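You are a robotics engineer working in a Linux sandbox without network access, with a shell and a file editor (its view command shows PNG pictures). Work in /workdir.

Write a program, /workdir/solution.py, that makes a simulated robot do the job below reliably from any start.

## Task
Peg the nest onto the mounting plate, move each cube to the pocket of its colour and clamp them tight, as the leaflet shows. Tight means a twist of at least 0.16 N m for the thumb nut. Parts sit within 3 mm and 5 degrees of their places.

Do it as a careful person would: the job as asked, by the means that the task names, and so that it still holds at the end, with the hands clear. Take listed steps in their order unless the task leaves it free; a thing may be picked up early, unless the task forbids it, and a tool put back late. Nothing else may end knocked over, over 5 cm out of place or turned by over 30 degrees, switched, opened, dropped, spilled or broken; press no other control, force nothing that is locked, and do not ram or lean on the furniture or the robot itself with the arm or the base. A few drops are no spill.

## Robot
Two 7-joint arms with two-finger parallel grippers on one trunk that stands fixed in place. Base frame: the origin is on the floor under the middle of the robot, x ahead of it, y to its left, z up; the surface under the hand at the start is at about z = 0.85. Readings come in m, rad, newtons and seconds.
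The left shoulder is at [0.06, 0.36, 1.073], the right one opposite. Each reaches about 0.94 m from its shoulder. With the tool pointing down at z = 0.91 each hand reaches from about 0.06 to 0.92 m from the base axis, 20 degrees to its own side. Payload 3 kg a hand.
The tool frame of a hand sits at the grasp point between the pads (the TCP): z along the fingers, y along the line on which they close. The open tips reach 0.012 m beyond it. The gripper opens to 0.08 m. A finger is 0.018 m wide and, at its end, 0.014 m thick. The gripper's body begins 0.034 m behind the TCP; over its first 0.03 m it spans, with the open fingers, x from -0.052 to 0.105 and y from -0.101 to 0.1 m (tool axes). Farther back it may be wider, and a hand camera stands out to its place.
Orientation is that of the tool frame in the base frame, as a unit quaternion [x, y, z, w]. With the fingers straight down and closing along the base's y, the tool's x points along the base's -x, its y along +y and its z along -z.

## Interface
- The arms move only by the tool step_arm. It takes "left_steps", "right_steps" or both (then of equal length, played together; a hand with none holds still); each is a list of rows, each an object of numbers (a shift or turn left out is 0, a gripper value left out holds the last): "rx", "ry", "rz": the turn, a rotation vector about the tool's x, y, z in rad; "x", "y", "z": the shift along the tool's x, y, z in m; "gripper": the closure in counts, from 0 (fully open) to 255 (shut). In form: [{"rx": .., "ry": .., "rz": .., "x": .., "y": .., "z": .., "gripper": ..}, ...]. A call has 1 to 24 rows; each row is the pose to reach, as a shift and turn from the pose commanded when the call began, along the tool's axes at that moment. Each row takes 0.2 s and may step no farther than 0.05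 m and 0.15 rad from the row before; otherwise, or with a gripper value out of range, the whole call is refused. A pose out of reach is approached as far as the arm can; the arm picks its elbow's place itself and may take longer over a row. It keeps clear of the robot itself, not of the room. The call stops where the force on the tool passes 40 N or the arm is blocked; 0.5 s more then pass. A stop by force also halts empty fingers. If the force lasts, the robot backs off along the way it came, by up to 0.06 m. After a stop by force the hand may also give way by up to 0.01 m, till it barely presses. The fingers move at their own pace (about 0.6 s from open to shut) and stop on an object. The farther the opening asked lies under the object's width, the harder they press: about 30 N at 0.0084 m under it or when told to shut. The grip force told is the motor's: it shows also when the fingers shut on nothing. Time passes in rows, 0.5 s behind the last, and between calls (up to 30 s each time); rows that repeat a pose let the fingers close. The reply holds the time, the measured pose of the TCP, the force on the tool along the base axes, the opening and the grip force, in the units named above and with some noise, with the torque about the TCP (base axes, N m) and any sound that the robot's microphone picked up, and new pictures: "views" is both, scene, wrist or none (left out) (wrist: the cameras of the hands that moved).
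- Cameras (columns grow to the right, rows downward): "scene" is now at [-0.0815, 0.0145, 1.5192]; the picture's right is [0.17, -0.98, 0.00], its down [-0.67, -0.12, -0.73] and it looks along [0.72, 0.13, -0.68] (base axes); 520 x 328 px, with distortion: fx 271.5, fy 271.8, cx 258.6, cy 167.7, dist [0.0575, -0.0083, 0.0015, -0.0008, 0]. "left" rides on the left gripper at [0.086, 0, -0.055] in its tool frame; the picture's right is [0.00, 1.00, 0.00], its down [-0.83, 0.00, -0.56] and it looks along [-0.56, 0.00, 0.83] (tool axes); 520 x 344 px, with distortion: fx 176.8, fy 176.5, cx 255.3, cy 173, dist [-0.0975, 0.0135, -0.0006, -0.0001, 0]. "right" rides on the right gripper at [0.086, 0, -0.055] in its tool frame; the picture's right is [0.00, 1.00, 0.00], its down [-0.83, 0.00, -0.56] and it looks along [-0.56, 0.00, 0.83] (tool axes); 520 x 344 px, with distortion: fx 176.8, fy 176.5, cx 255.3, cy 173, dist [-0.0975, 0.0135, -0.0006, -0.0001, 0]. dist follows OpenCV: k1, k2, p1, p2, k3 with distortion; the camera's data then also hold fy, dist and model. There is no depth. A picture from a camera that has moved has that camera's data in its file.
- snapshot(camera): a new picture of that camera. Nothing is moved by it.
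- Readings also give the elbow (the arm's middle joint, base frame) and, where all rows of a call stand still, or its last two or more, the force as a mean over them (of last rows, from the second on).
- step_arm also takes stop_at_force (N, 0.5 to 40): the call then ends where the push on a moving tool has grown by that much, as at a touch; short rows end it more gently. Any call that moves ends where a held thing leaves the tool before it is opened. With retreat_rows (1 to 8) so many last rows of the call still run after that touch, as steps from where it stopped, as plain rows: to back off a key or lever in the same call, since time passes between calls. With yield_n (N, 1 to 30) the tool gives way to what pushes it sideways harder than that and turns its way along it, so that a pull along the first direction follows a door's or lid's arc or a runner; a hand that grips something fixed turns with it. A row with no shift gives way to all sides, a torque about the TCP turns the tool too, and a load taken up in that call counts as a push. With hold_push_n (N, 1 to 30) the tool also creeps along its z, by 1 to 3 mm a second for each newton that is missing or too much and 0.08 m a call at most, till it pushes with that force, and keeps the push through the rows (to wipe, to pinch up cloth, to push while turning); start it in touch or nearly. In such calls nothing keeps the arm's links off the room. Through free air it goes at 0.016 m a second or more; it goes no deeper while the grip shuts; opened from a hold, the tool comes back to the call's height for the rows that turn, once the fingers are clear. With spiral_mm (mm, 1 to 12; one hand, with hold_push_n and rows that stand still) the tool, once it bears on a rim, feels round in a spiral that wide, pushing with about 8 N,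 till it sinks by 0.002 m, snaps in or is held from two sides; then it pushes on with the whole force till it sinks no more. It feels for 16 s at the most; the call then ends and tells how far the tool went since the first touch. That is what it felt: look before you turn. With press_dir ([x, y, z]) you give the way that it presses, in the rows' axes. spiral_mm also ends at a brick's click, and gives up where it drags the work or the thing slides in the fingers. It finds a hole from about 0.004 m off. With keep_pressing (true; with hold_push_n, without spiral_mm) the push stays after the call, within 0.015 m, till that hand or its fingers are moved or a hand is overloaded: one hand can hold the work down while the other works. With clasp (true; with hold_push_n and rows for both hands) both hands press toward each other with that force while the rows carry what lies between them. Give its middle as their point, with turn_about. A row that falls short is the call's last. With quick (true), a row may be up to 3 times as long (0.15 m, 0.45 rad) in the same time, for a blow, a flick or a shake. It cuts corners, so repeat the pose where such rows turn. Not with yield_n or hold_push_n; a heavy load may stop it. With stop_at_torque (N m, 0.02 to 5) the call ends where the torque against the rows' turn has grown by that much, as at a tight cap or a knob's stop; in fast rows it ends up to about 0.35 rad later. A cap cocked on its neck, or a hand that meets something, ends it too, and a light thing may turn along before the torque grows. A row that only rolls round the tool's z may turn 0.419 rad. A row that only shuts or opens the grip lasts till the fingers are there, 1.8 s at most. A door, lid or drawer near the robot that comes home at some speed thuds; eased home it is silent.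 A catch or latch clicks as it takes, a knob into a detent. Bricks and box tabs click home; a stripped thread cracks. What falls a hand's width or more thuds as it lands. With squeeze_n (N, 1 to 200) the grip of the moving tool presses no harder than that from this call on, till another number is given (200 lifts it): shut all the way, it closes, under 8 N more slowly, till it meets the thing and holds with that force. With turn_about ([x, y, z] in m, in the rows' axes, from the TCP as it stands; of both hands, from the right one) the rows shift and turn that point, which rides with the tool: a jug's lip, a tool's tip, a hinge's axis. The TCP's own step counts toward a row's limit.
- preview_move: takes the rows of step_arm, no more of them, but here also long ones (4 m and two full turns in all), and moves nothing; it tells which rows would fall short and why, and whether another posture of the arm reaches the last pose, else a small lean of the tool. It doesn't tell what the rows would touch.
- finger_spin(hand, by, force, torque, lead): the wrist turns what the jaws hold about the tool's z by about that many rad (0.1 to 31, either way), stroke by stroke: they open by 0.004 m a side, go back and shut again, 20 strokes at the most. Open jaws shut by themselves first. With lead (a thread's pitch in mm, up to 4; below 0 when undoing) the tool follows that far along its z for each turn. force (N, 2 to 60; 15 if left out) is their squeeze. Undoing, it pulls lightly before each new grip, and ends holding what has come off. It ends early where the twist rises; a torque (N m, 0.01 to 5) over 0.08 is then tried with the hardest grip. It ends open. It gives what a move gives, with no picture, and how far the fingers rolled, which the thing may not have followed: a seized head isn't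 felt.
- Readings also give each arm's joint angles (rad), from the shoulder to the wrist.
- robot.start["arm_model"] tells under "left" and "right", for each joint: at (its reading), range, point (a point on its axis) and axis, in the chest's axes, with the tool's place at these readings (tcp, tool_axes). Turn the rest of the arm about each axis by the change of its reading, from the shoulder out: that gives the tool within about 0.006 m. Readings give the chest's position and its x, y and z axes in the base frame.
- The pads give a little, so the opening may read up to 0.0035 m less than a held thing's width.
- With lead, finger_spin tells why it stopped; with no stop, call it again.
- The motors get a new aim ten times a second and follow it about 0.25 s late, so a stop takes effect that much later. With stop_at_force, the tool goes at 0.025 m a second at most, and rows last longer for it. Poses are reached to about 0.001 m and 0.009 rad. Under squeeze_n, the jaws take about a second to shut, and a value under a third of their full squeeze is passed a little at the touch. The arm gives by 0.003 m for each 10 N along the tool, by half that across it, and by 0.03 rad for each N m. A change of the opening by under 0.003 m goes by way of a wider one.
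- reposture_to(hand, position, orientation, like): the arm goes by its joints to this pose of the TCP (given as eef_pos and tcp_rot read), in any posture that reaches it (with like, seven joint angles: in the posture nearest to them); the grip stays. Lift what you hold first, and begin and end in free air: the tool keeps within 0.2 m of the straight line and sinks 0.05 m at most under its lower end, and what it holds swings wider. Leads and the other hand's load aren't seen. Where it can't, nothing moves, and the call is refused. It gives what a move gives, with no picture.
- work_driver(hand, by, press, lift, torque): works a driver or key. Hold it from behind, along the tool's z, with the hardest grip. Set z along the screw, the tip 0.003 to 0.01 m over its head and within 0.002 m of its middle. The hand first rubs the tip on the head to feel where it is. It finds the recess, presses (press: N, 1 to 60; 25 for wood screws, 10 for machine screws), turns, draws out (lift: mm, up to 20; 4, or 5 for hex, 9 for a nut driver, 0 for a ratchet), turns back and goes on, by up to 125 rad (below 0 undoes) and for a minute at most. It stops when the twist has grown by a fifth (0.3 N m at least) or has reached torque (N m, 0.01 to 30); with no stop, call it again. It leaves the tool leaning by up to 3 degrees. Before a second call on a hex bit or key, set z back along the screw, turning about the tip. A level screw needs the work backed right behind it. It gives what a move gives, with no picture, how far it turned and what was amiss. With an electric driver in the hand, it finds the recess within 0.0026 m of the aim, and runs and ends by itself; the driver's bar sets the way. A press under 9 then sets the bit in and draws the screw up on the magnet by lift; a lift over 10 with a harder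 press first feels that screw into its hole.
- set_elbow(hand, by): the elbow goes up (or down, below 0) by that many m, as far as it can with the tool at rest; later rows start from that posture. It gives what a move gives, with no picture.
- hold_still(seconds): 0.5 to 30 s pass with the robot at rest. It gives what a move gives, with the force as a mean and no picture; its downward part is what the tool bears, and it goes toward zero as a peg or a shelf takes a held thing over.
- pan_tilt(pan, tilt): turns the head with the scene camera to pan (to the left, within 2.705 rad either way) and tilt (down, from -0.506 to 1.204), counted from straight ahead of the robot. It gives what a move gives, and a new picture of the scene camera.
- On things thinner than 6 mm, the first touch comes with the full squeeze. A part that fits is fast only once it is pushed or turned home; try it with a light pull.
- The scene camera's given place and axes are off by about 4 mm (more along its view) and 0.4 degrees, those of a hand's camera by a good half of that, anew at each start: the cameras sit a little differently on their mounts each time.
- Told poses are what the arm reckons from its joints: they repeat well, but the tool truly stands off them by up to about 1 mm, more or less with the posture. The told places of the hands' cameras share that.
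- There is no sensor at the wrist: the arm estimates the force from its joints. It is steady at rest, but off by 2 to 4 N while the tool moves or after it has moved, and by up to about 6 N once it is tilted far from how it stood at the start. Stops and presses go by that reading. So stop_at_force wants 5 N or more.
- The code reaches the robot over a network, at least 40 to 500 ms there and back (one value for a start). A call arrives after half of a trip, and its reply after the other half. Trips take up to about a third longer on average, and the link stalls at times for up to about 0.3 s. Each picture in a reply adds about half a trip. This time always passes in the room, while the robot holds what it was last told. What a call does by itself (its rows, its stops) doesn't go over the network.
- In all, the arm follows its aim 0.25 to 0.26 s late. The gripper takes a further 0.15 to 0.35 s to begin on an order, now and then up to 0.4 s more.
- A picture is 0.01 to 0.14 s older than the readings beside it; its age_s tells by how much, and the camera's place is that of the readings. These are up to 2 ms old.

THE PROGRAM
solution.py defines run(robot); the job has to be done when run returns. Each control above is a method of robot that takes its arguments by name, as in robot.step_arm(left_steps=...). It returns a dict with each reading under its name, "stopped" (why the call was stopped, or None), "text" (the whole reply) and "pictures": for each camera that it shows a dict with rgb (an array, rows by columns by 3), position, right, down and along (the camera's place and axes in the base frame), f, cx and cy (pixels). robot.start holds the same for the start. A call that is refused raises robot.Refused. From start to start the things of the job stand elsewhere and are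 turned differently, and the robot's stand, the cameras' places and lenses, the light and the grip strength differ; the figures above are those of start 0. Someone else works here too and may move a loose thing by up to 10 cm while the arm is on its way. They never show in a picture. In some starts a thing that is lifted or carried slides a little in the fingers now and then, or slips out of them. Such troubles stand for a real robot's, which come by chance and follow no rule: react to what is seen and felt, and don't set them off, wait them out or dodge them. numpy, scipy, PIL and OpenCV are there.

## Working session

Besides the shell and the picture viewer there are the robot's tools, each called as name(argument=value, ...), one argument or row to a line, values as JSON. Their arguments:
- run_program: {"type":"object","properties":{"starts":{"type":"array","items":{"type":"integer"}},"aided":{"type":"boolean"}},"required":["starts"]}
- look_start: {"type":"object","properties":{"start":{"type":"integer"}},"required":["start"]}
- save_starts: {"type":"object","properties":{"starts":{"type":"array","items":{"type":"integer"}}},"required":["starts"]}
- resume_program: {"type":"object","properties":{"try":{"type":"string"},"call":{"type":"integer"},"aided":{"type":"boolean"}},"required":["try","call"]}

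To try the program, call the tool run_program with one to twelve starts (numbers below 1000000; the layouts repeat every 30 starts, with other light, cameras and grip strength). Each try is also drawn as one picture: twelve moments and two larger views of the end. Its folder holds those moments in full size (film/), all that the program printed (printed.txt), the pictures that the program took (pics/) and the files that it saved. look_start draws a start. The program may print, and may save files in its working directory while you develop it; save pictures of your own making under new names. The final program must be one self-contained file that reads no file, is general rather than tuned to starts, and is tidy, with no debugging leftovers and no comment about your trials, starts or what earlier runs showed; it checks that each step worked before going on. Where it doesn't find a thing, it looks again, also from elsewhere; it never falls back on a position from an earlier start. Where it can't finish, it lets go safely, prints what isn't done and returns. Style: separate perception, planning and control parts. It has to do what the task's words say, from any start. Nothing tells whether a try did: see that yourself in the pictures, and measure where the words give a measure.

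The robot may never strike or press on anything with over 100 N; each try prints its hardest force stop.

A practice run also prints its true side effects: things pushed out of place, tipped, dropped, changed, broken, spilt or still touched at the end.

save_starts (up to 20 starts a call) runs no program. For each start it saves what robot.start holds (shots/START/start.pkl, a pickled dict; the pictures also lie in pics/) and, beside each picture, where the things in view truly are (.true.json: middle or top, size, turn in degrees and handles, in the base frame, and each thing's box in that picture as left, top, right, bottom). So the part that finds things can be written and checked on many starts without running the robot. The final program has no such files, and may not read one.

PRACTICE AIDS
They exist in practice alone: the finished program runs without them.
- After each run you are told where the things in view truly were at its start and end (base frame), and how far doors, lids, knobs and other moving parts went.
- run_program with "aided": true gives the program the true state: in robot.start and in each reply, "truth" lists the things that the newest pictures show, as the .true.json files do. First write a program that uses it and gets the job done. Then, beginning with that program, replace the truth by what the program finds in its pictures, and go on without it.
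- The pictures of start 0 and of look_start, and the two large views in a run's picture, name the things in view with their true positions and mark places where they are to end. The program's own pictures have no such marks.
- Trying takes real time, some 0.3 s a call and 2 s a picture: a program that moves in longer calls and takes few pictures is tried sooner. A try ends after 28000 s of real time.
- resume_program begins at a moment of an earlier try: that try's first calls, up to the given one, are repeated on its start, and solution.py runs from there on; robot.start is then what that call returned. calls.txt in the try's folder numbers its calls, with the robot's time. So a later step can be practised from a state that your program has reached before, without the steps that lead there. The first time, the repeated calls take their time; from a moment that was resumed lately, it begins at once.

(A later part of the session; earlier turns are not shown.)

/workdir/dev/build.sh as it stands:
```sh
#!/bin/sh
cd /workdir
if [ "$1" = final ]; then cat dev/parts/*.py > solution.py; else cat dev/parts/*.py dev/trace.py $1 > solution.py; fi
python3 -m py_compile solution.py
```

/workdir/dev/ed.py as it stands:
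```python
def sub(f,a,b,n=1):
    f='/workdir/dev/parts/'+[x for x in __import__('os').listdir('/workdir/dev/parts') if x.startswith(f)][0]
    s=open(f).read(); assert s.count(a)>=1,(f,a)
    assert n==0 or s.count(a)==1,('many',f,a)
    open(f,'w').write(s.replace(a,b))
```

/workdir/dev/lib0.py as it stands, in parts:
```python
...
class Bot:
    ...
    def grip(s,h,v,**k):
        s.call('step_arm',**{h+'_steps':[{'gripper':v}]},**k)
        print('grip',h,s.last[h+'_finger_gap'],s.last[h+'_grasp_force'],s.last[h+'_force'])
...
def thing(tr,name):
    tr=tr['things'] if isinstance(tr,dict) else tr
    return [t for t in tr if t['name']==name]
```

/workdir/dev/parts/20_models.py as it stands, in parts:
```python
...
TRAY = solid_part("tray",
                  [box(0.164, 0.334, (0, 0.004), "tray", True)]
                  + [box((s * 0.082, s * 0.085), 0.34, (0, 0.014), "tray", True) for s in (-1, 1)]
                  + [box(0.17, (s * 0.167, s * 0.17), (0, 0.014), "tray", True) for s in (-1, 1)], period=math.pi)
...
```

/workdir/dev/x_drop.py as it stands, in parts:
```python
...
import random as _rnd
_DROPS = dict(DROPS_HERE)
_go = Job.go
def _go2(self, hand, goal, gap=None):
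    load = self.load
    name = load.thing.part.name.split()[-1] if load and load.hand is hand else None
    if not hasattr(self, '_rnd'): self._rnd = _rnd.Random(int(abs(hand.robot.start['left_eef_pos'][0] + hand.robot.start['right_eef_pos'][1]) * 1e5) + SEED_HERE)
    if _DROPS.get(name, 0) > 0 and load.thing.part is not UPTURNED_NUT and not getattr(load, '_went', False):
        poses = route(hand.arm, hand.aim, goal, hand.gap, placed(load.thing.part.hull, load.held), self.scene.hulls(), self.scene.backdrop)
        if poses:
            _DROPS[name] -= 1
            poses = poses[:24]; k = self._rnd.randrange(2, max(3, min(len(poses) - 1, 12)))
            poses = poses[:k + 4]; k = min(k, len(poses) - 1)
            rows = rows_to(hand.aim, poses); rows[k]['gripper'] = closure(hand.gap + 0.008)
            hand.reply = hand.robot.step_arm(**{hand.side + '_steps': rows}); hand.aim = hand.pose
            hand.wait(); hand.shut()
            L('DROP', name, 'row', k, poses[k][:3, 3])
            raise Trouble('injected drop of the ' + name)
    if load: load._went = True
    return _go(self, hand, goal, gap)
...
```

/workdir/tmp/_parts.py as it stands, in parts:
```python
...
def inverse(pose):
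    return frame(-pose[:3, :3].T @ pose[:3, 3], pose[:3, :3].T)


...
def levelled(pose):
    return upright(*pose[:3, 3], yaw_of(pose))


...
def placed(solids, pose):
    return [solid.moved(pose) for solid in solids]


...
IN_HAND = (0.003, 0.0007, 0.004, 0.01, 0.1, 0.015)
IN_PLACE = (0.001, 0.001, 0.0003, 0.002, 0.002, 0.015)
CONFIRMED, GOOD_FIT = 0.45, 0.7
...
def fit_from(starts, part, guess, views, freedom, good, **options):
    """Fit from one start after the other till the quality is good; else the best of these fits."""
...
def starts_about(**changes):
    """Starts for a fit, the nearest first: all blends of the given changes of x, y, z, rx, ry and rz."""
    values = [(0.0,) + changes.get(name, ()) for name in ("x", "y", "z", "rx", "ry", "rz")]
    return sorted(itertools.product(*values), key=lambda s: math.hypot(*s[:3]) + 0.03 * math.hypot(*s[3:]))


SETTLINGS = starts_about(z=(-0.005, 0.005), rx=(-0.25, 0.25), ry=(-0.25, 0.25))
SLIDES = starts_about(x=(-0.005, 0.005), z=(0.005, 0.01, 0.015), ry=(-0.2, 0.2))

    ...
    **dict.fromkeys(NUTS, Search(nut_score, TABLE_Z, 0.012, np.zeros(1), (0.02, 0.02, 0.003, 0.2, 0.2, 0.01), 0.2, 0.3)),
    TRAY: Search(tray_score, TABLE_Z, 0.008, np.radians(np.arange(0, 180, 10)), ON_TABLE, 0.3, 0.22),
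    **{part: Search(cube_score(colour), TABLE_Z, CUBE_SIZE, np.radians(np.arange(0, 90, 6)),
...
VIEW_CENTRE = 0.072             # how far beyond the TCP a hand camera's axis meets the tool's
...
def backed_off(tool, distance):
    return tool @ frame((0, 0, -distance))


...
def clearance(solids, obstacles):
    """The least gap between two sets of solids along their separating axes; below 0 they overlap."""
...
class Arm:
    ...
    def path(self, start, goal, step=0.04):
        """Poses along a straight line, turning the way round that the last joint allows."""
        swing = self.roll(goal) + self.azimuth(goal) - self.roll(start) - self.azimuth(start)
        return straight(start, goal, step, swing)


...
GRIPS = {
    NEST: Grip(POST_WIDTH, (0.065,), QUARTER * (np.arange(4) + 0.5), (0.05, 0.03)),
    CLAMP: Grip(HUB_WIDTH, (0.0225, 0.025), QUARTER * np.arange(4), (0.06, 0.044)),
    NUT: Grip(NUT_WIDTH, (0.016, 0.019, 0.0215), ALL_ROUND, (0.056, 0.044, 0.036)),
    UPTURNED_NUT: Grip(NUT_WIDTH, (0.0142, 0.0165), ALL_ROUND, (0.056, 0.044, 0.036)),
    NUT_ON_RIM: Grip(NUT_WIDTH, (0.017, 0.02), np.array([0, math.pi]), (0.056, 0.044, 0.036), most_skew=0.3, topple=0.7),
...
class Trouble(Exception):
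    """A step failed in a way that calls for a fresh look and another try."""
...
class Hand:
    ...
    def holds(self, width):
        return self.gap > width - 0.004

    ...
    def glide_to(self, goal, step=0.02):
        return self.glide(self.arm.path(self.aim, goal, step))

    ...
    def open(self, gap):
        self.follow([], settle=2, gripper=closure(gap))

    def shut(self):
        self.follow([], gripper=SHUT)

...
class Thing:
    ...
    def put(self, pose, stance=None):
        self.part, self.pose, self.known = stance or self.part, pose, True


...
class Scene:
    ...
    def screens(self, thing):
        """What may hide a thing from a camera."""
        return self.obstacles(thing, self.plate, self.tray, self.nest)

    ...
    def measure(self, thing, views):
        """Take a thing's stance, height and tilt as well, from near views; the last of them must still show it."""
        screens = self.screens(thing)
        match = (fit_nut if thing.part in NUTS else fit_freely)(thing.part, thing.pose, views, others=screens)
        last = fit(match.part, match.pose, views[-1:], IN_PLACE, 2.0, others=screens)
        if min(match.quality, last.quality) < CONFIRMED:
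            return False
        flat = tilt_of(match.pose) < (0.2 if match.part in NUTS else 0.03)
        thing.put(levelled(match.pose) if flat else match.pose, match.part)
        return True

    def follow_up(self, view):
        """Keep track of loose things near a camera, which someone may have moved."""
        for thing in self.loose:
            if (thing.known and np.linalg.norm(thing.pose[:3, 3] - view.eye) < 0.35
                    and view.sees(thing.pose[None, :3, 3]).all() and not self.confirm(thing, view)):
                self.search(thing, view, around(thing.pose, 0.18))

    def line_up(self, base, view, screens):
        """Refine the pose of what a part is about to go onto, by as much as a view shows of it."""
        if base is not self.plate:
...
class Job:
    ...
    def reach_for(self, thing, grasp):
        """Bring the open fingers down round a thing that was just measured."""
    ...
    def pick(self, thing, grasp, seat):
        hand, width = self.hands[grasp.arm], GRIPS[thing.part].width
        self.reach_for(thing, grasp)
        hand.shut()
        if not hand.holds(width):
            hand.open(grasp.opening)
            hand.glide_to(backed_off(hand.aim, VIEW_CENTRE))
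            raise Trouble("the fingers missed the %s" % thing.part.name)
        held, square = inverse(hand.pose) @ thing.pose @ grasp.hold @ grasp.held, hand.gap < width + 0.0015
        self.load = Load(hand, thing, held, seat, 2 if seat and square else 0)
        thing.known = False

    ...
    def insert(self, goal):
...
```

```bash
cd /workdir && cat > tmp/e5.py <<'EOF'
import sys; sys.path.insert(0,'dev')
from ed import sub
sub('80','''        hand, width = self.hands[grasp.arm], GRIPS[thing.part].width
        self.reach_for(thing, grasp)
        hand.shut()
        if not hand.holds(width):
            hand.open(grasp.opening)
            hand.glide_to(backed_off(hand.aim, VIEW_CENTRE))
            raise Trouble("the fingers missed the %s" % thing.part.name)
        held, square = inverse(hand.pose) @ thing.pose @ grasp.hold @ grasp.held, hand.gap < width + 0.0015
''','''        hand, grip = self.hands[grasp.arm], GRIPS[thing.part]
        self.reach_for(thing, grasp)
        hand.shut()
        square = hand.gap < grip.width + 0.0015
        if not (hand.holds(grip.width) and (square or grip.most_skew)):
            hand.open(grasp.opening)
            hand.glide_to(backed_off(hand.aim, VIEW_CENTRE))
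            raise Trouble("the fingers did not close on the %s as they should" % thing.part.name)
        held = inverse(hand.pose) @ thing.pose @ grasp.hold @ grasp.held
''')
sub('50','ON_TABLE, 0.3, 0.22)','ON_TABLE, 0.3, 0.15)')
sub('40','''SLIDES = ''','''SHIFTS = starts_about(x=(-0.005, 0.005), y=(-0.005, 0.005))
SLIDES = ''')
sub('40','''IN_PLACE = ''','''NEARBY = (0.005, 0.005, 0.0003, 0.002, 0.002, 0.015)
IN_PLACE = ''')
sub('75','''        thing.put(levelled(match.pose) if flat else match.pose, match.part)
        return True
''','''        thing.put(levelled(match.pose) if flat else match.pose, match.part)
        self._measure_tray(thing, views)
        return True

    def _measure_tray(self, thing, views):
        """Place the tray better where its rim may be in the way of fingers that take a thing."""
        tray = self.tray
        if tray.known and clearance(placed(thing.part.hull, thing.pose), placed(TRAY.hull, tray.pose)) < 0.04:
            match = fit_from(SHIFTS, TRAY, tray.pose, views, NEARBY, 0.6, others=self.screens(tray), lit=False)
            if match.quality > 0.5:
                tray.put(match.pose)
''')
EOF
python3 tmp/e5.py && sed -e "s/DROPS_HERE/nut=3/" -e "s/SEED_HERE/2/" dev/x_drop.py > tmp/xd.py && sh dev/build.sh tmp/xd.py && OMP_NUM_THREADS=1 timeout 500 python3 dev/t_plan.py 2>&1 | tail -32 | cut -c1-170
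```

```text
0 4s ne:l1.7 bl:r2.5 bl:r2.2 re:r12.4[14,10,s0.0,o80>0.78,-0.22] re:r1.4 wh:r1.6 cl:l1.3 nu:l1.9
1 3s ne:l1.2 bl:r1.7 bl:r12.1[14,0,s0.0,o80>0.76,-0.37] bl:r1.8 re:r1.6 wh:r2.3 cl:l1.3 nu:l1.0
2 2s ne:l1.6 bl:l2.6 bl:r1.8 re:r17.5[23,0,s0.0,o80>0.78,-0.17] re:r1.8 wh:r2.2 cl:l1.3 nu:l1.0
3 3s ne:l1.3 bl:r1.4 bl:r1.5 re:r1.4 wh:r14.5[37,0,s0.0,o80>0.78,-0.35] wh:r1.4 cl:l1.5 nu:l1.2
4 2s ne:l1.2 bl:r1.7 bl:r1.8 re:r1.6 wh:r2.1 cl:l1.3 nu:l3.7
5 3s ne:l1.0 bl:r1.7 bl:r2.5 re:r1.6 wh:r12.6[23,0,s0.0,o80>0.76,-0.19] wh:r1.7 cl:l1.3 nu:l2.6
6 2s ne:l1.2 bl:r1.7 bl:r1.8 re:r1.5 wh:r23.6[50,0,s0.2,o80>0.76,-0.25] wh:r1.6 cl:l1.3 nu:l6.2
7 6s ne:r1.3 bl:r1.5 bl:r15.1[14,0,s0.0,o80>0.76,-0.36] bl:r1.4 re:r1.4 wh:r32.2[43,10,s0.4,o80>0.76,-0.36] wh:r1.4 cl:l2.0 nu:l1.7
8 6s ne:l1.6 bl:r1.4 bl:r1.5 re:r1.3 wh:r1.3 cl:l1.6 nu:l1.3
9 4s ne:l1.3 bl:r1.6 bl:r1.7 re:r1.5 wh:r1.5 cl:l1.4 nu:l1.3
10 3s ne:l1.1 bl:r1.6 bl:r1.7 re:r14.8[30,0,s0.2,o80>0.76,-0.19] re:r1.4 wh:r1.6 cl:l1.4 nu:l1.2
11 5s ne:l1.5 bl:r1.4 bl:r12.7[23,0,s0.0,o80>0.78,-0.37] bl:r1.3 re:r1.5 wh:r1.4 cl:l1.8 nu:l1.6
12 3s ne:l1.3 bl:r1.5 bl:r12.9[14,0,s0.0,o80>0.76,-0.26] bl:r1.6 re:r1.4 wh:r14.6[37,0,s0.0,o80>0.76,-0.44] wh:r1.4 cl:l1.6 nu:l1.5
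13 2s ne:l1.1 bl:r1.7 bl:l11.6[14,0,s0.0,o80>0.73,-0.13] bl:r1.8 re:r1.5 wh:r1.6 cl:l1.3 nu:l1.2
14 2s ne:l1.4 bl:r11.4[0,0,s0.0,o80>0.62,-0.13] bl:l1.8 bl:r14.5[37,0,s0.0,o80>0.80,-0.31] bl:r1.8 re:r2.0 wh:r1.4 cl:l1.3 nu:l1.8
15 2s ne:l1.7 bl:r10.9[0,0,s0.0,o80>0.66,-0.08] bl:l1.6 bl:r12.5[23,0,s0.0,o80>0.78,-0.26] bl:r1.8 re:r2.7 wh:r1.7 cl:l1.3 nu:l2.1
16 2s ne:l1.3 bl:r1.4 bl:r15.5[43,0,s0.0,o80>0.76,-0.26] bl:r1.5 re:r1.4 wh:r1.4 cl:l1.6 nu:l1.3
17 5s ne:r2.0 bl:r1.4 bl:r12.8[14,0,s0.2,o80>0.78,-0.34] bl:r1.5 re:r1.4 wh:r12.1[14,0,s0.0,o80>0.78,-0.43] wh:r1.4 cl:l1.8 nu:l1.6
18 2s ne:l1.2 bl:r1.5 bl:r1.7 re:r1.4 wh:r1.5 cl:l1.4 nu:l1.2
19 3s ne:l2.2 bl:r1.8 bl:r12.6[14,10,s0.0,o80>0.80,-0.32] bl:r1.4 re:r25.1[43,21,s0.0,o80>0.80,-0.38] re:r1.4 wh:r1.4 cl:l1.8 nu:l1.6
20 3s ne:l1.8 bl:r1.7 bl:r18.4[43,10,s0.0,o80>0.76,-0.37] bl:r1.8 re:r1.5 wh:r1.8 cl:l1.3 nu:l1.0
21 2s ne:l1.3 bl:r1.6 bl:r2.3 re:r1.4 wh:r1.5 cl:l1.4 nu:l1.2
22 3s ne:l1.5 bl:r15.1[23,0,s0.0,o80>0.78,-0.31] bl:r1.4 bl:r11.9[14,0,s0.0,o80>0.78,-0.40] bl:r1.5 re:r1.4 wh:r1.4 cl:l1.8 nu:l2.5
23 4s ne:l1.2 bl:r12.5[23,0,s0.0,o80>0.78,-0.44] bl:r1.4 bl:r28.1[50,11,s0.2,o68>0.72,-0.23] bl:r1.5 re:r1.4 wh:r2.2 cl:l1.5 nu:l2.0
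24 3s ne:l1.2 bl:r2.5 bl:r11.5[14,0,s0.0,o80>0.80,-0.33] bl:r1.6 re:r1.5 wh:r1.9 cl:l1.3 nu:l1.0
25 3s ne:l1.2 bl:r1.5 bl:r1.6 re:r1.4 wh:r12.1[14,0,s0.0,o80>0.78,-0.42] wh:r1.4 cl:l1.4 nu:l2.3
26 5s ne:l1.3 bl:r10.7[0,0,s0.0,o80>0.54,-0.20] bl:l2.1 bl:r20.8[43,10,s0.2,o80>0.78,-0.29] bl:r1.8 re:r1.8 wh:r1.7 cl:l1.3 nu:l1.0
27 3s ne:l1.5 bl:r1.5 bl:r11.4[14,0,s0.0,o80>0.76,-0.47] bl:r1.5 re:r1.3 wh:r13.4[30,0,s0.0,o80>0.76,-0.29] wh:r1.4 cl:l1.6 nu:l1.3
28 6s ne:r1.4 bl:r1.4 bl:r1.9 re:r1.4 wh:r1.5 cl:l1.9 nu:l1.6
29 6s ne:l1.6 bl:r1.5 bl:r1.6 re:r12.4[14,0,s0.0,o80>0.78,-0.42] re:r1.4 wh:r1.4 cl:l1.4 nu:l1.1
```

```bash
cd /workdir && cat dev/t_plan.py; ls shots | wc -l
```

```text
from t_lib import *
import json
def layout(s):
    T={}
    for c in ('scene','left','right'):
        for t in json.load(open(f'shots/{s}/pics/000_{c}.true.json'))['things']:
            T[(t['name'],tuple(t.get('centre',())))]=t
    T=list(T.values())
    tray=[t for t in T if 'tray' in t['name']][0]['centre']
    plate=upright(tray[0]-0.05,tray[1]-0.31,0.865)
    things=[[NAMES[t['name']],truepose(t)] for t in T if t['name'] in NAMES]
    fixed=placed(PLATE.hull+BACKDROP,plate)+placed(TRAY.hull,upright(tray[0],tray[1],0.85))
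    return plate,things,fixed
if __name__=='__main__':
  for s in (map(int,sys.argv[1:]) if sys.argv[1:] else range(30)):
    plate,things,fixed=layout(s)
    steps=[(NEST,plate,0.048)]+[(CUBES[c],plate@upright(i*POCKET_OFFSET,j*POCKET_OFFSET,POCKET_Z),0.048) for c,i,j in POCKETS]+[(CLAMP,plate@upright(0,0,0.056,QUARTER/2),0.077),(NUT,plate@upright(0,0,STUD_Z-0.008),0.048)]
    done=set();o=[];t0=time.time()
    for part,seat,h in steps:
        k=min((k for k,t in enumerate(things) if t[0] is part and k not in done),key=lambda k:things[k][1][0,3])
        if part is NUT and things[k][1][2,3]<0.849: things[k][1]=things[k][1]@frame((0,0,0.008))@frame(rotation=things[k][1][:3,:3].T@turn((0,0.3,0))@things[k][1][:3,:3])@frame((0,0,-0.008))
        for _ in range(3):
            obs=fixed+[x for n,t in enumerate(things) if n!=k for x in placed(t[0].hull,t[1])]
            pose=things[k][1]
            g=plan_fitting(ARMS,part,pose,seat,h,obs); final=g is not None
            if not final:
                spots=free_spots(part,pose,plate,seat,obs); g=plan_relay(ARMS,part,pose,spots,obs)
            if g is None: o.append(part.name+' NONE'); things[k][1]=seat;break
            goal=seat if final else resting_place(g.arm,part,pose,inverse(g.held),spots,obs)
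            lean=math.degrees(math.acos(min(1,-g.hold[2,2])))
            o.append(f"{part.name.split()[0 if 'cube' in part.name else -1][:2]}:{g.arm.side[0]}{g.cost:.1f}"+('' if final else f"[{lean:.0f},{np.hypot(*g.hold[:2,3])*1000:.0f},s{np.linalg.norm(turn_vector((g.hold@g.held)[:3,:3])):.1f},o{g.opening*1000:.0f}>{goal[0,3]:.2f},{goal[1,3]:.2f}]"))
            things[k][1]=goal
            if final: break
        done.add(k)
    print(s,f'{time.time()-t0:.0f}s',' '.join(o))
30
```

```bash
cd /workdir; ls; ls dev dev/parts; wc -l dev/parts/*; cat dev/build.sh
```

```text
__pycache__
dev
pics
runs
shots
solution.py
start0
tmp
dev:
ba.py
ba2.py
build.sh
crop.py
e1.py
e2.py
e3.py
e4.py
e5.py
ed.py
fk.py
geo.py
lg.py
lib0.py
mkresume.py
mo.py
nutcases.py
parts
show.py
t_lib.py
t_nut.py
t_plan.py
t_survey.py
t_two.py
tl.py
trace.py
tw.py
tw2.py
x1.py
x2.py
x_drop.py
x_res.py

dev/parts:
10_head.py
20_models.py
30_view.py
40_fit.py
45_nut.py
50_find.py
60_plan.py
70_control.py
75_scene.py
80_job.py
  116 dev/parts/10_head.py
  108 dev/parts/20_models.py
  115 dev/parts/30_view.py
  217 dev/parts/40_fit.py
   68 dev/parts/45_nut.py
  147 dev/parts/50_find.py
  304 dev/parts/60_plan.py
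  140 dev/parts/70_control.py
  172 dev/parts/75_scene.py
  397 dev/parts/80_job.py
 1784 total
#!/bin/sh
cd /workdir
if [ "$1" = final ]; then cat dev/parts/*.py > solution.py; else cat dev/parts/*.py dev/trace.py $1 > solution.py; fi
python3 -m py_compile solution.py
```

```bash
cd /workdir; cat dev/parts/10_head.py dev/parts/20_models.py dev/parts/30_view.py
```

```text
"""Build the cube fixture as its leaflet shows.

The nest is pegged onto the mounting plate, the blue, red and white cubes go
into their pockets, the cross clamp goes over the post and the thumb nut is
spun on and tightened.

Perception fits solid models of the parts to the pictures of the hand cameras,
planning picks grasps that are in reach and clear of everything else, control
turns poses into rows for the arms, and the job ties these together and checks
each step.  Units are m, rad and N; a pose is a 4 x 4 matrix.
"""
import contextlib
import itertools
import math
from dataclasses import dataclass, replace

import cv2
import numpy as np
from scipy.optimize import least_squares
from scipy.spatial.transform import Rotation

# --------------------------------------------------------------------------
# Geometry
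# --------------------------------------------------------------------------

QUARTER = math.pi / 2
UP = np.array([0.0, 0.0, 1.0])


def turn(vector):
    return Rotation.from_rotvec(vector).as_matrix()


def turn_vector(rotation):
    return Rotation.from_matrix(rotation).as_rotvec()


def frame(position=(0, 0, 0), rotation=np.eye(3)):
    pose = np.eye(4)
    pose[:3, :3], pose[:3, 3] = rotation, position
    return pose


def upright(x=0.0, y=0.0, z=0.0, yaw=0.0):
    return frame((x, y, z), turn(UP * yaw))


def inverse(pose):
    return frame(-pose[:3, :3].T @ pose[:3, 3], pose[:3, :3].T)


def transform(pose, points):
    return np.asarray(points, float) @ pose[:3, :3].T + pose[:3, 3]


def shifted(pose, offset):
    return frame(pose[:3, 3] + offset, pose[:3, :3])


def raised(pose, height):
    return shifted(pose, UP * height)


def wrap(angle, period=2 * math.pi):
    return (angle + period / 2) % period - period / 2


def yaw_of(pose):
    return math.atan2(pose[1, 0] - pose[0, 1], pose[0, 0] + pose[1, 1])


def tilt_of(pose):
    return math.acos(np.clip(pose[2, 2], -1, 1))


def levelled(pose):
    return upright(*pose[:3, 3], yaw_of(pose))


def flat_distance(a, b):
    return float(np.linalg.norm(a[:2, 3] - b[:2, 3]))


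def unit(vectors):
    return vectors / np.maximum(np.linalg.norm(vectors, axis=-1, keepdims=True), 1e-12)


@dataclass(frozen=True)
class Solid:
    """A box, or a cylinder about its z, given by its middle and half sizes."""
    pose: np.ndarray
    half: np.ndarray
    paint: str = "other"
    round: bool = False
    traced: bool = False

    def moved(self, pose):
        return replace(self, pose=pose @ self.pose)


def box(x, y, z, paint="other", traced=False, yaw=0.0):
    """A box from its spans; a single number stands for a span of that width about 0."""
    spans = np.array([(-s / 2, s / 2) if np.isscalar(s) else sorted(s) for s in (x, y, z)])
    pose = upright(yaw=yaw) @ frame(spans.mean(1))
    return Solid(pose, np.ptp(spans, axis=1) / 2, paint, False, traced)


def cylinder(diameter, z, paint, traced=False, at=(0, 0)):
    solid = box(diameter, diameter, z, paint, traced).moved(upright(*at))
    return replace(solid, round=True)


def placed(solids, pose):
    return [solid.moved(pose) for solid in solids]


# --------------------------------------------------------------------------
# The parts and the hand
# --------------------------------------------------------------------------

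TABLE_Z = 0.85
PLATE_WIDTH, PLATE_HEIGHT, PEG_OFFSET, PEG_LENGTH = 0.2, 0.015, 0.0468, 0.0095
POCKET_OFFSET, PATCH_WIDTH = 0.0355, 0.037
FLOOR_Z, POCKET_Z, RIM_Z, POST_Z, STUD_Z = 0.005, 0.006, 0.014, 0.073, 0.093    # over the nest's underside
POST_WIDTH, STUD_LEAD_IN, THREAD_PITCH_MM = 0.012, 0.008, 1.25
CUBE_SIZE = 0.0497
CLAMP_Z, HUB_WIDTH, HUB_HEIGHT, ARM_HEIGHT = POCKET_Z + 0.05, 0.028, 0.02, 0.006
NUT_WIDTH, NUT_HEIGHT, BOSS_HEIGHT = 0.027, 0.0158, 0.0053
SKIN = 0.0002

# In the order of the leaflet, as seen from the robot: x away from it, y to its left.
POCKETS = (("blue", 1, 1), ("blue", -1, 1), ("red", 1, -1), ("white", -1, -1))
CORNERS = tuple(itertools.product((-1, 1), repeat=2))
PLATE_HOLES = ([(0.0232, (0, 0))] + [(0.0052, (0, s * 0.055)) for s in (-1, 1)]
               + [(0.0072, (i * PEG_OFFSET, j * PEG_OFFSET)) for i, j in CORNERS])

PAINTS = {"blue": (0.25, 0.5, 1.2), "red": (1.4, 0.55, 0.5), "white": (1.3, 1.3, 1.3),
          "orange": (1.3, 0.7, 0.35), "gold": (0.8, 0.65, 0.25), "steel": (1.0, 1.0, 1.0),
          "dark": (0.3, 0.3, 0.3), "tray": (0.3, 0.55, 0.85)}


@dataclass(frozen=True, eq=False)
class Part:
    """A kind of thing.  Its origin is the middle of its underside (the plate: of its top)."""
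    name: str
    solids: list                # what it looks like
    hull: list                  # the room that it takes
    period: float = QUARTER     # the turn about z after which it looks the same


def nest_solids():
    solids = [box(0.132, 0.132, (0, FLOOR_Z), "dark"),
              box(POST_WIDTH, POST_WIDTH, (RIM_Z, POST_Z - 0.002), traced=True, yaw=QUARTER / 2),
              cylinder(0.008, (POST_Z - 0.002, STUD_Z), "other")]
    for colour, i, j in POCKETS:
        pocket = [box(PATCH_WIDTH, PATCH_WIDTH, (FLOOR_Z, FLOOR_Z + SKIN), colour, traced=True)]
        pocket += [box((0.026, 0.0285), 0.057, (FLOOR_Z, RIM_Z), "dark", yaw=k * QUARTER)
                   for k in range(4)]
        solids += placed(pocket, upright(i * POCKET_OFFSET, j * POCKET_OFFSET))
    return solids


def solid_part(name, body, marks=(), period=QUARTER):
    return Part(name, body + list(marks), body, period)


PLATE = solid_part("mounting plate", [box(PLATE_WIDTH, PLATE_WIDTH, (-PLATE_HEIGHT, -SKIN), "steel")],
                   [cylinder(d, (-SKIN, 0), "dark", True, at) for d, at in PLATE_HOLES], math.pi)
NEST = Part("nest", nest_solids(),
            [box(0.132, 0.132, (-PEG_LENGTH, RIM_Z)),
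             box(POST_WIDTH, POST_WIDTH, (RIM_Z, STUD_Z), yaw=QUARTER / 2)], 2 * math.pi)
CUBES = {colour: solid_part(colour + " cube", [box(CUBE_SIZE, CUBE_SIZE, (0, CUBE_SIZE), colour, True)])
         for colour in ("blue", "red", "white")}
CLAMP = solid_part("cross clamp",
                   [box(0.12, 0.016, (0, ARM_HEIGHT), "orange", True, k * QUARTER) for k in range(2)]
                   + [box(HUB_WIDTH, HUB_WIDTH, (0, HUB_HEIGHT), "orange", True)],
                   [box(0.0128, 0.0128, (HUB_HEIGHT, HUB_HEIGHT + SKIN), "dark", True)])
NUT = solid_part("thumb nut",
                 [cylinder(NUT_WIDTH, (BOSS_HEIGHT, NUT_HEIGHT), "gold", True),
                  cylinder(0.014, (0, BOSS_HEIGHT), "gold", True)],
                 [cylinder(0.0084, (z, z + SKIN), "dark", True) for z in (-SKIN, NUT_HEIGHT)], QUARTER / 4)
TRAY = solid_part("tray",
                  [box(0.164, 0.334, (0, 0.004), "tray", True)]
                  + [box((s * 0.082, s * 0.085), 0.34, (0, 0.014), "tray", True) for s in (-1, 1)]
                  + [box(0.17, (s * 0.167, s * 0.17), (0, 0.014), "tray", True) for s in (-1, 1)], period=math.pi)

# A nut that has tumbled rests in another stance; these are its poses in the frames of those stances.
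KNURL_Z = (NUT_HEIGHT + BOSS_HEIGHT) / 2
ON_RIM = frame((-KNURL_Z, 0, NUT_WIDTH / 2), turn((0, QUARTER, 0)))
UPTURNED = frame((0, 0, NUT_HEIGHT), turn((math.pi, 0, 0)))
NUT_ON_RIM, UPTURNED_NUT = (replace(NUT, solids=placed(NUT.solids, pose), hull=placed(NUT.hull, pose))
                            for pose in (ON_RIM, UPTURNED))
NUTS = (NUT, NUT_ON_RIM, UPTURNED_NUT)


def kind(part):
    return NUT if part in NUTS else part


TABLE = box(3.0, 3.0, (TABLE_Z - 0.1, TABLE_Z))
# The leaflet's stand and the screw feeder behind the plate, in the plate's frame.
BACKDROP = [box((0, side * 0.012), 0.43, (-0.29, 0.004)).moved(frame((0.31, 0.09, 0.25), turn((0, side * 0.35, 0))))
            for side in (-1, 1)] + [box((0.34, 0.56), (0.28, 0.5), (-PLATE_HEIGHT, 0.15))]

FULL_GAP, TIP_REACH = 0.08, 0.012
HAND_BODY = [box(0.05, 0.206, (-0.11, -0.034)), box((-0.052, -0.025), 0.034, (-0.082, -0.045)),
             box((0.073, 0.111), 0.036, (-0.084, -0.048)), box((0.02, 0.09), 0.012, (-0.1, -0.07)),
             box(0.09, 0.09, (-0.26, -0.11)), box(0.13, 0.13, (-0.155, -0.11))]
FOREARM = box((-0.25, 0.05), 0.18, 0.115)                       # about the wrist, x along the forearm
ROLLED_FOREARM = cylinder(0.3, (-0.3, -0.17), "other")          # in the tool's frame


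def jaw_sweep(gap):
    """The room through which the finger tips pass in shutting."""
    return [box(0.019, gap, (-0.006, TIP_REACH))]


def finger_solids(gap):
    profile = ((0.019, 0.0, 0.0155, -0.006, TIP_REACH), (0.022, 0.009, 0.021, -0.016, -0.006),
               (0.025, 0.011, 0.027, -0.036, -0.016))
    return [box(width, (side * (gap / 2 + inner), side * (gap / 2 + outer)), (back, front), "finger")
            for side in (-1, 1) for width, inner, outer, back, front in profile]


# --------------------------------------------------------------------------
# Perception: pictures
# --------------------------------------------------------------------------

WORK_AREA = ((0.3, 1.12), (-0.75, 0.75))


class View:
    """One picture with its camera; `hand` holds the solids of the hand that hide a part of it."""

    def __init__(self, picture, correction, bias, hand):
        axes = np.column_stack([picture["right"], picture["down"], picture["along"]])
        self.told = frame(picture["position"] + bias, Rotation.from_matrix(axes).as_matrix())
        self.pose = corrected(self.told, correction)
        self.focal = np.array([picture["f"], picture.get("fy", picture["f"])])
        self.centre = np.array([picture["cx"], picture["cy"]])
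        self.dist = np.array(picture.get("dist", np.zeros(5)), float)
        self.hand = list(hand)
        self.image = cv2.GaussianBlur(np.asarray(picture["rgb"], np.float32), (0, 0), 0.6) + 6
        self.size = np.array(self.image.shape[1::-1])
        self.image /= self._table_colour()

    @property
    def eye(self):
        return self.pose[:3, 3]

    def project(self, points, pose=None):
        """Pixels of points; those behind the camera or far outside its field land outside."""
        pose = self.pose if pose is None else pose
        local = (points - pose[:3, 3]) @ pose[:3, :3]
        x, y = np.moveaxis(local[..., :2] / np.maximum(local[..., 2:], 1e-6), -1, 0)
        k1, k2, p1, p2, k3 = self.dist
        r2 = np.minimum(x * x + y * y, 9.0)
        radial = 1 + r2 * (k1 + r2 * (k2 + r2 * k3))
        bent = np.stack([x * radial + 2 * p1 * x * y + p2 * (r2 + 2 * x * x),
                         y * radial + p1 * (r2 + 2 * y * y) + 2 * p2 * x * y], -1)
        return np.where((r2 < 9.0)[..., None], bent * self.focal + self.centre, -99.0)

    def contains(self, pixels, margin=2):
        return np.all((pixels >= margin) & (pixels < self.size - 1 - margin), axis=-1)

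    def sees(self, points):
        """Which points lie in the picture and are not behind the hand."""
        hidden = cast(self.eye, points - self.eye, self.hand)[0] < 1
        return self.contains(self.project(points)) & ~hidden

    def sample(self, pixels):
        grid = np.asarray(pixels, np.float32).reshape(-1, pixels.shape[-2], 2)
        colours = cv2.remap(self.image, grid, None, cv2.INTER_CUBIC, borderMode=cv2.BORDER_REPLICATE)
        return np.maximum(colours, 0.01).reshape(pixels.shape[:-1] + (3,))

    def _table_colour(self):
        """The colour of the grey table, by which brightness and colour cast are taken out."""
        points = plane_grid(WORK_AREA, 0.012, TABLE_Z).reshape(-1, 3)
        points = points[self.sees(points)]
        colours = self.sample(self.project(points)) if len(points) > 50 else self.image[::4, ::4]
        logs = np.log(colours.reshape(-1, 3))
        logs = logs[np.ptp(logs, axis=1) <= max(0.35, np.percentile(np.ptp(logs, axis=1), 10))]
        level = logs.mean(1)
        lit = level >= np.percentile(level, 30)
        return np.exp(np.median(logs[lit] - level[lit, None], axis=0) + np.percentile(level, 60))


def corrected(camera, correction):
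    return camera @ frame(correction[:3], turn(correction[3:]))


def plane_grid(area, step, z):
    xs, ys = (np.arange(low, high, step) for low, high in area)
    x, y = np.meshgrid(xs, ys)
    return np.stack([x, y, np.full_like(x, z)], -1)


def ramp(value, low, high):
    return np.clip((value - low) / (high - low), 0, 1)


def likeness(paint, rgb):
    """How well colours that are relative to the table's match a paint, from 0 to 1."""
    r, g, b = np.moveaxis(rgb, -1, 0)
    if paint == "white":
        return ramp(g, 0.4, 0.9) * ramp(np.abs(r - b) / g, 0.4, 0.25)
    if paint == "dark":
        return ramp(g, 0.9, 0.45)
    high, low = (b, r) if paint in ("blue", "tray") else (r, b)
    hue = (g - low) / np.maximum(high - low, 1e-3)
    least, most = {"blue": (-0.1, 0.39), "tray": (0.3, 0.8), "red": (-0.2, 0.22),
                   "orange": (0.22, 0.56), "gold": (0.58, 1.1)}[paint]
    return (ramp(high / low, 1.25, 1.7) * ramp(hue, least - 0.05, least + 0.05)
            * ramp(hue, most + 0.05, most - 0.05))


def cast(eye, rays, solids):
    """Where rays from the eye first meet the solids: (multiple of the ray, index, face)."""
    depth = np.full(len(rays), np.inf)
    index = np.full(len(rays), -1)
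    face = np.zeros(len(rays), int)
    for number, solid in enumerate(solids):
        start = (eye - solid.pose[:3, 3]) @ solid.pose[:3, :3]
        way = rays @ solid.pose[:3, :3]
        way = np.where(np.abs(way) < 1e-12, 1e-12, way)
        enter = (-np.sign(way) * solid.half - start) / way
        leave = (np.sign(way) * solid.half - start) / way
        if solid.round:
            square = np.sum(way[:, :2] ** 2, axis=1)
            middle = -way[:, :2] @ start[:2] / square
            inside = middle ** 2 - (start[:2] @ start[:2] - solid.half[0] ** 2) / square
            chord = np.sign(inside) * np.sqrt(np.abs(inside))
            enter[:, :2], leave[:, :2] = (middle - chord)[:, None], (middle + chord)[:, None]
        first = enter.max(1)
        hit = (first < leave.min(1)) & (first > 0) & (first < depth)
        depth[hit], index[hit], face[hit] = first[hit], number, enter[hit].argmax(1)
    return depth, index, face
```

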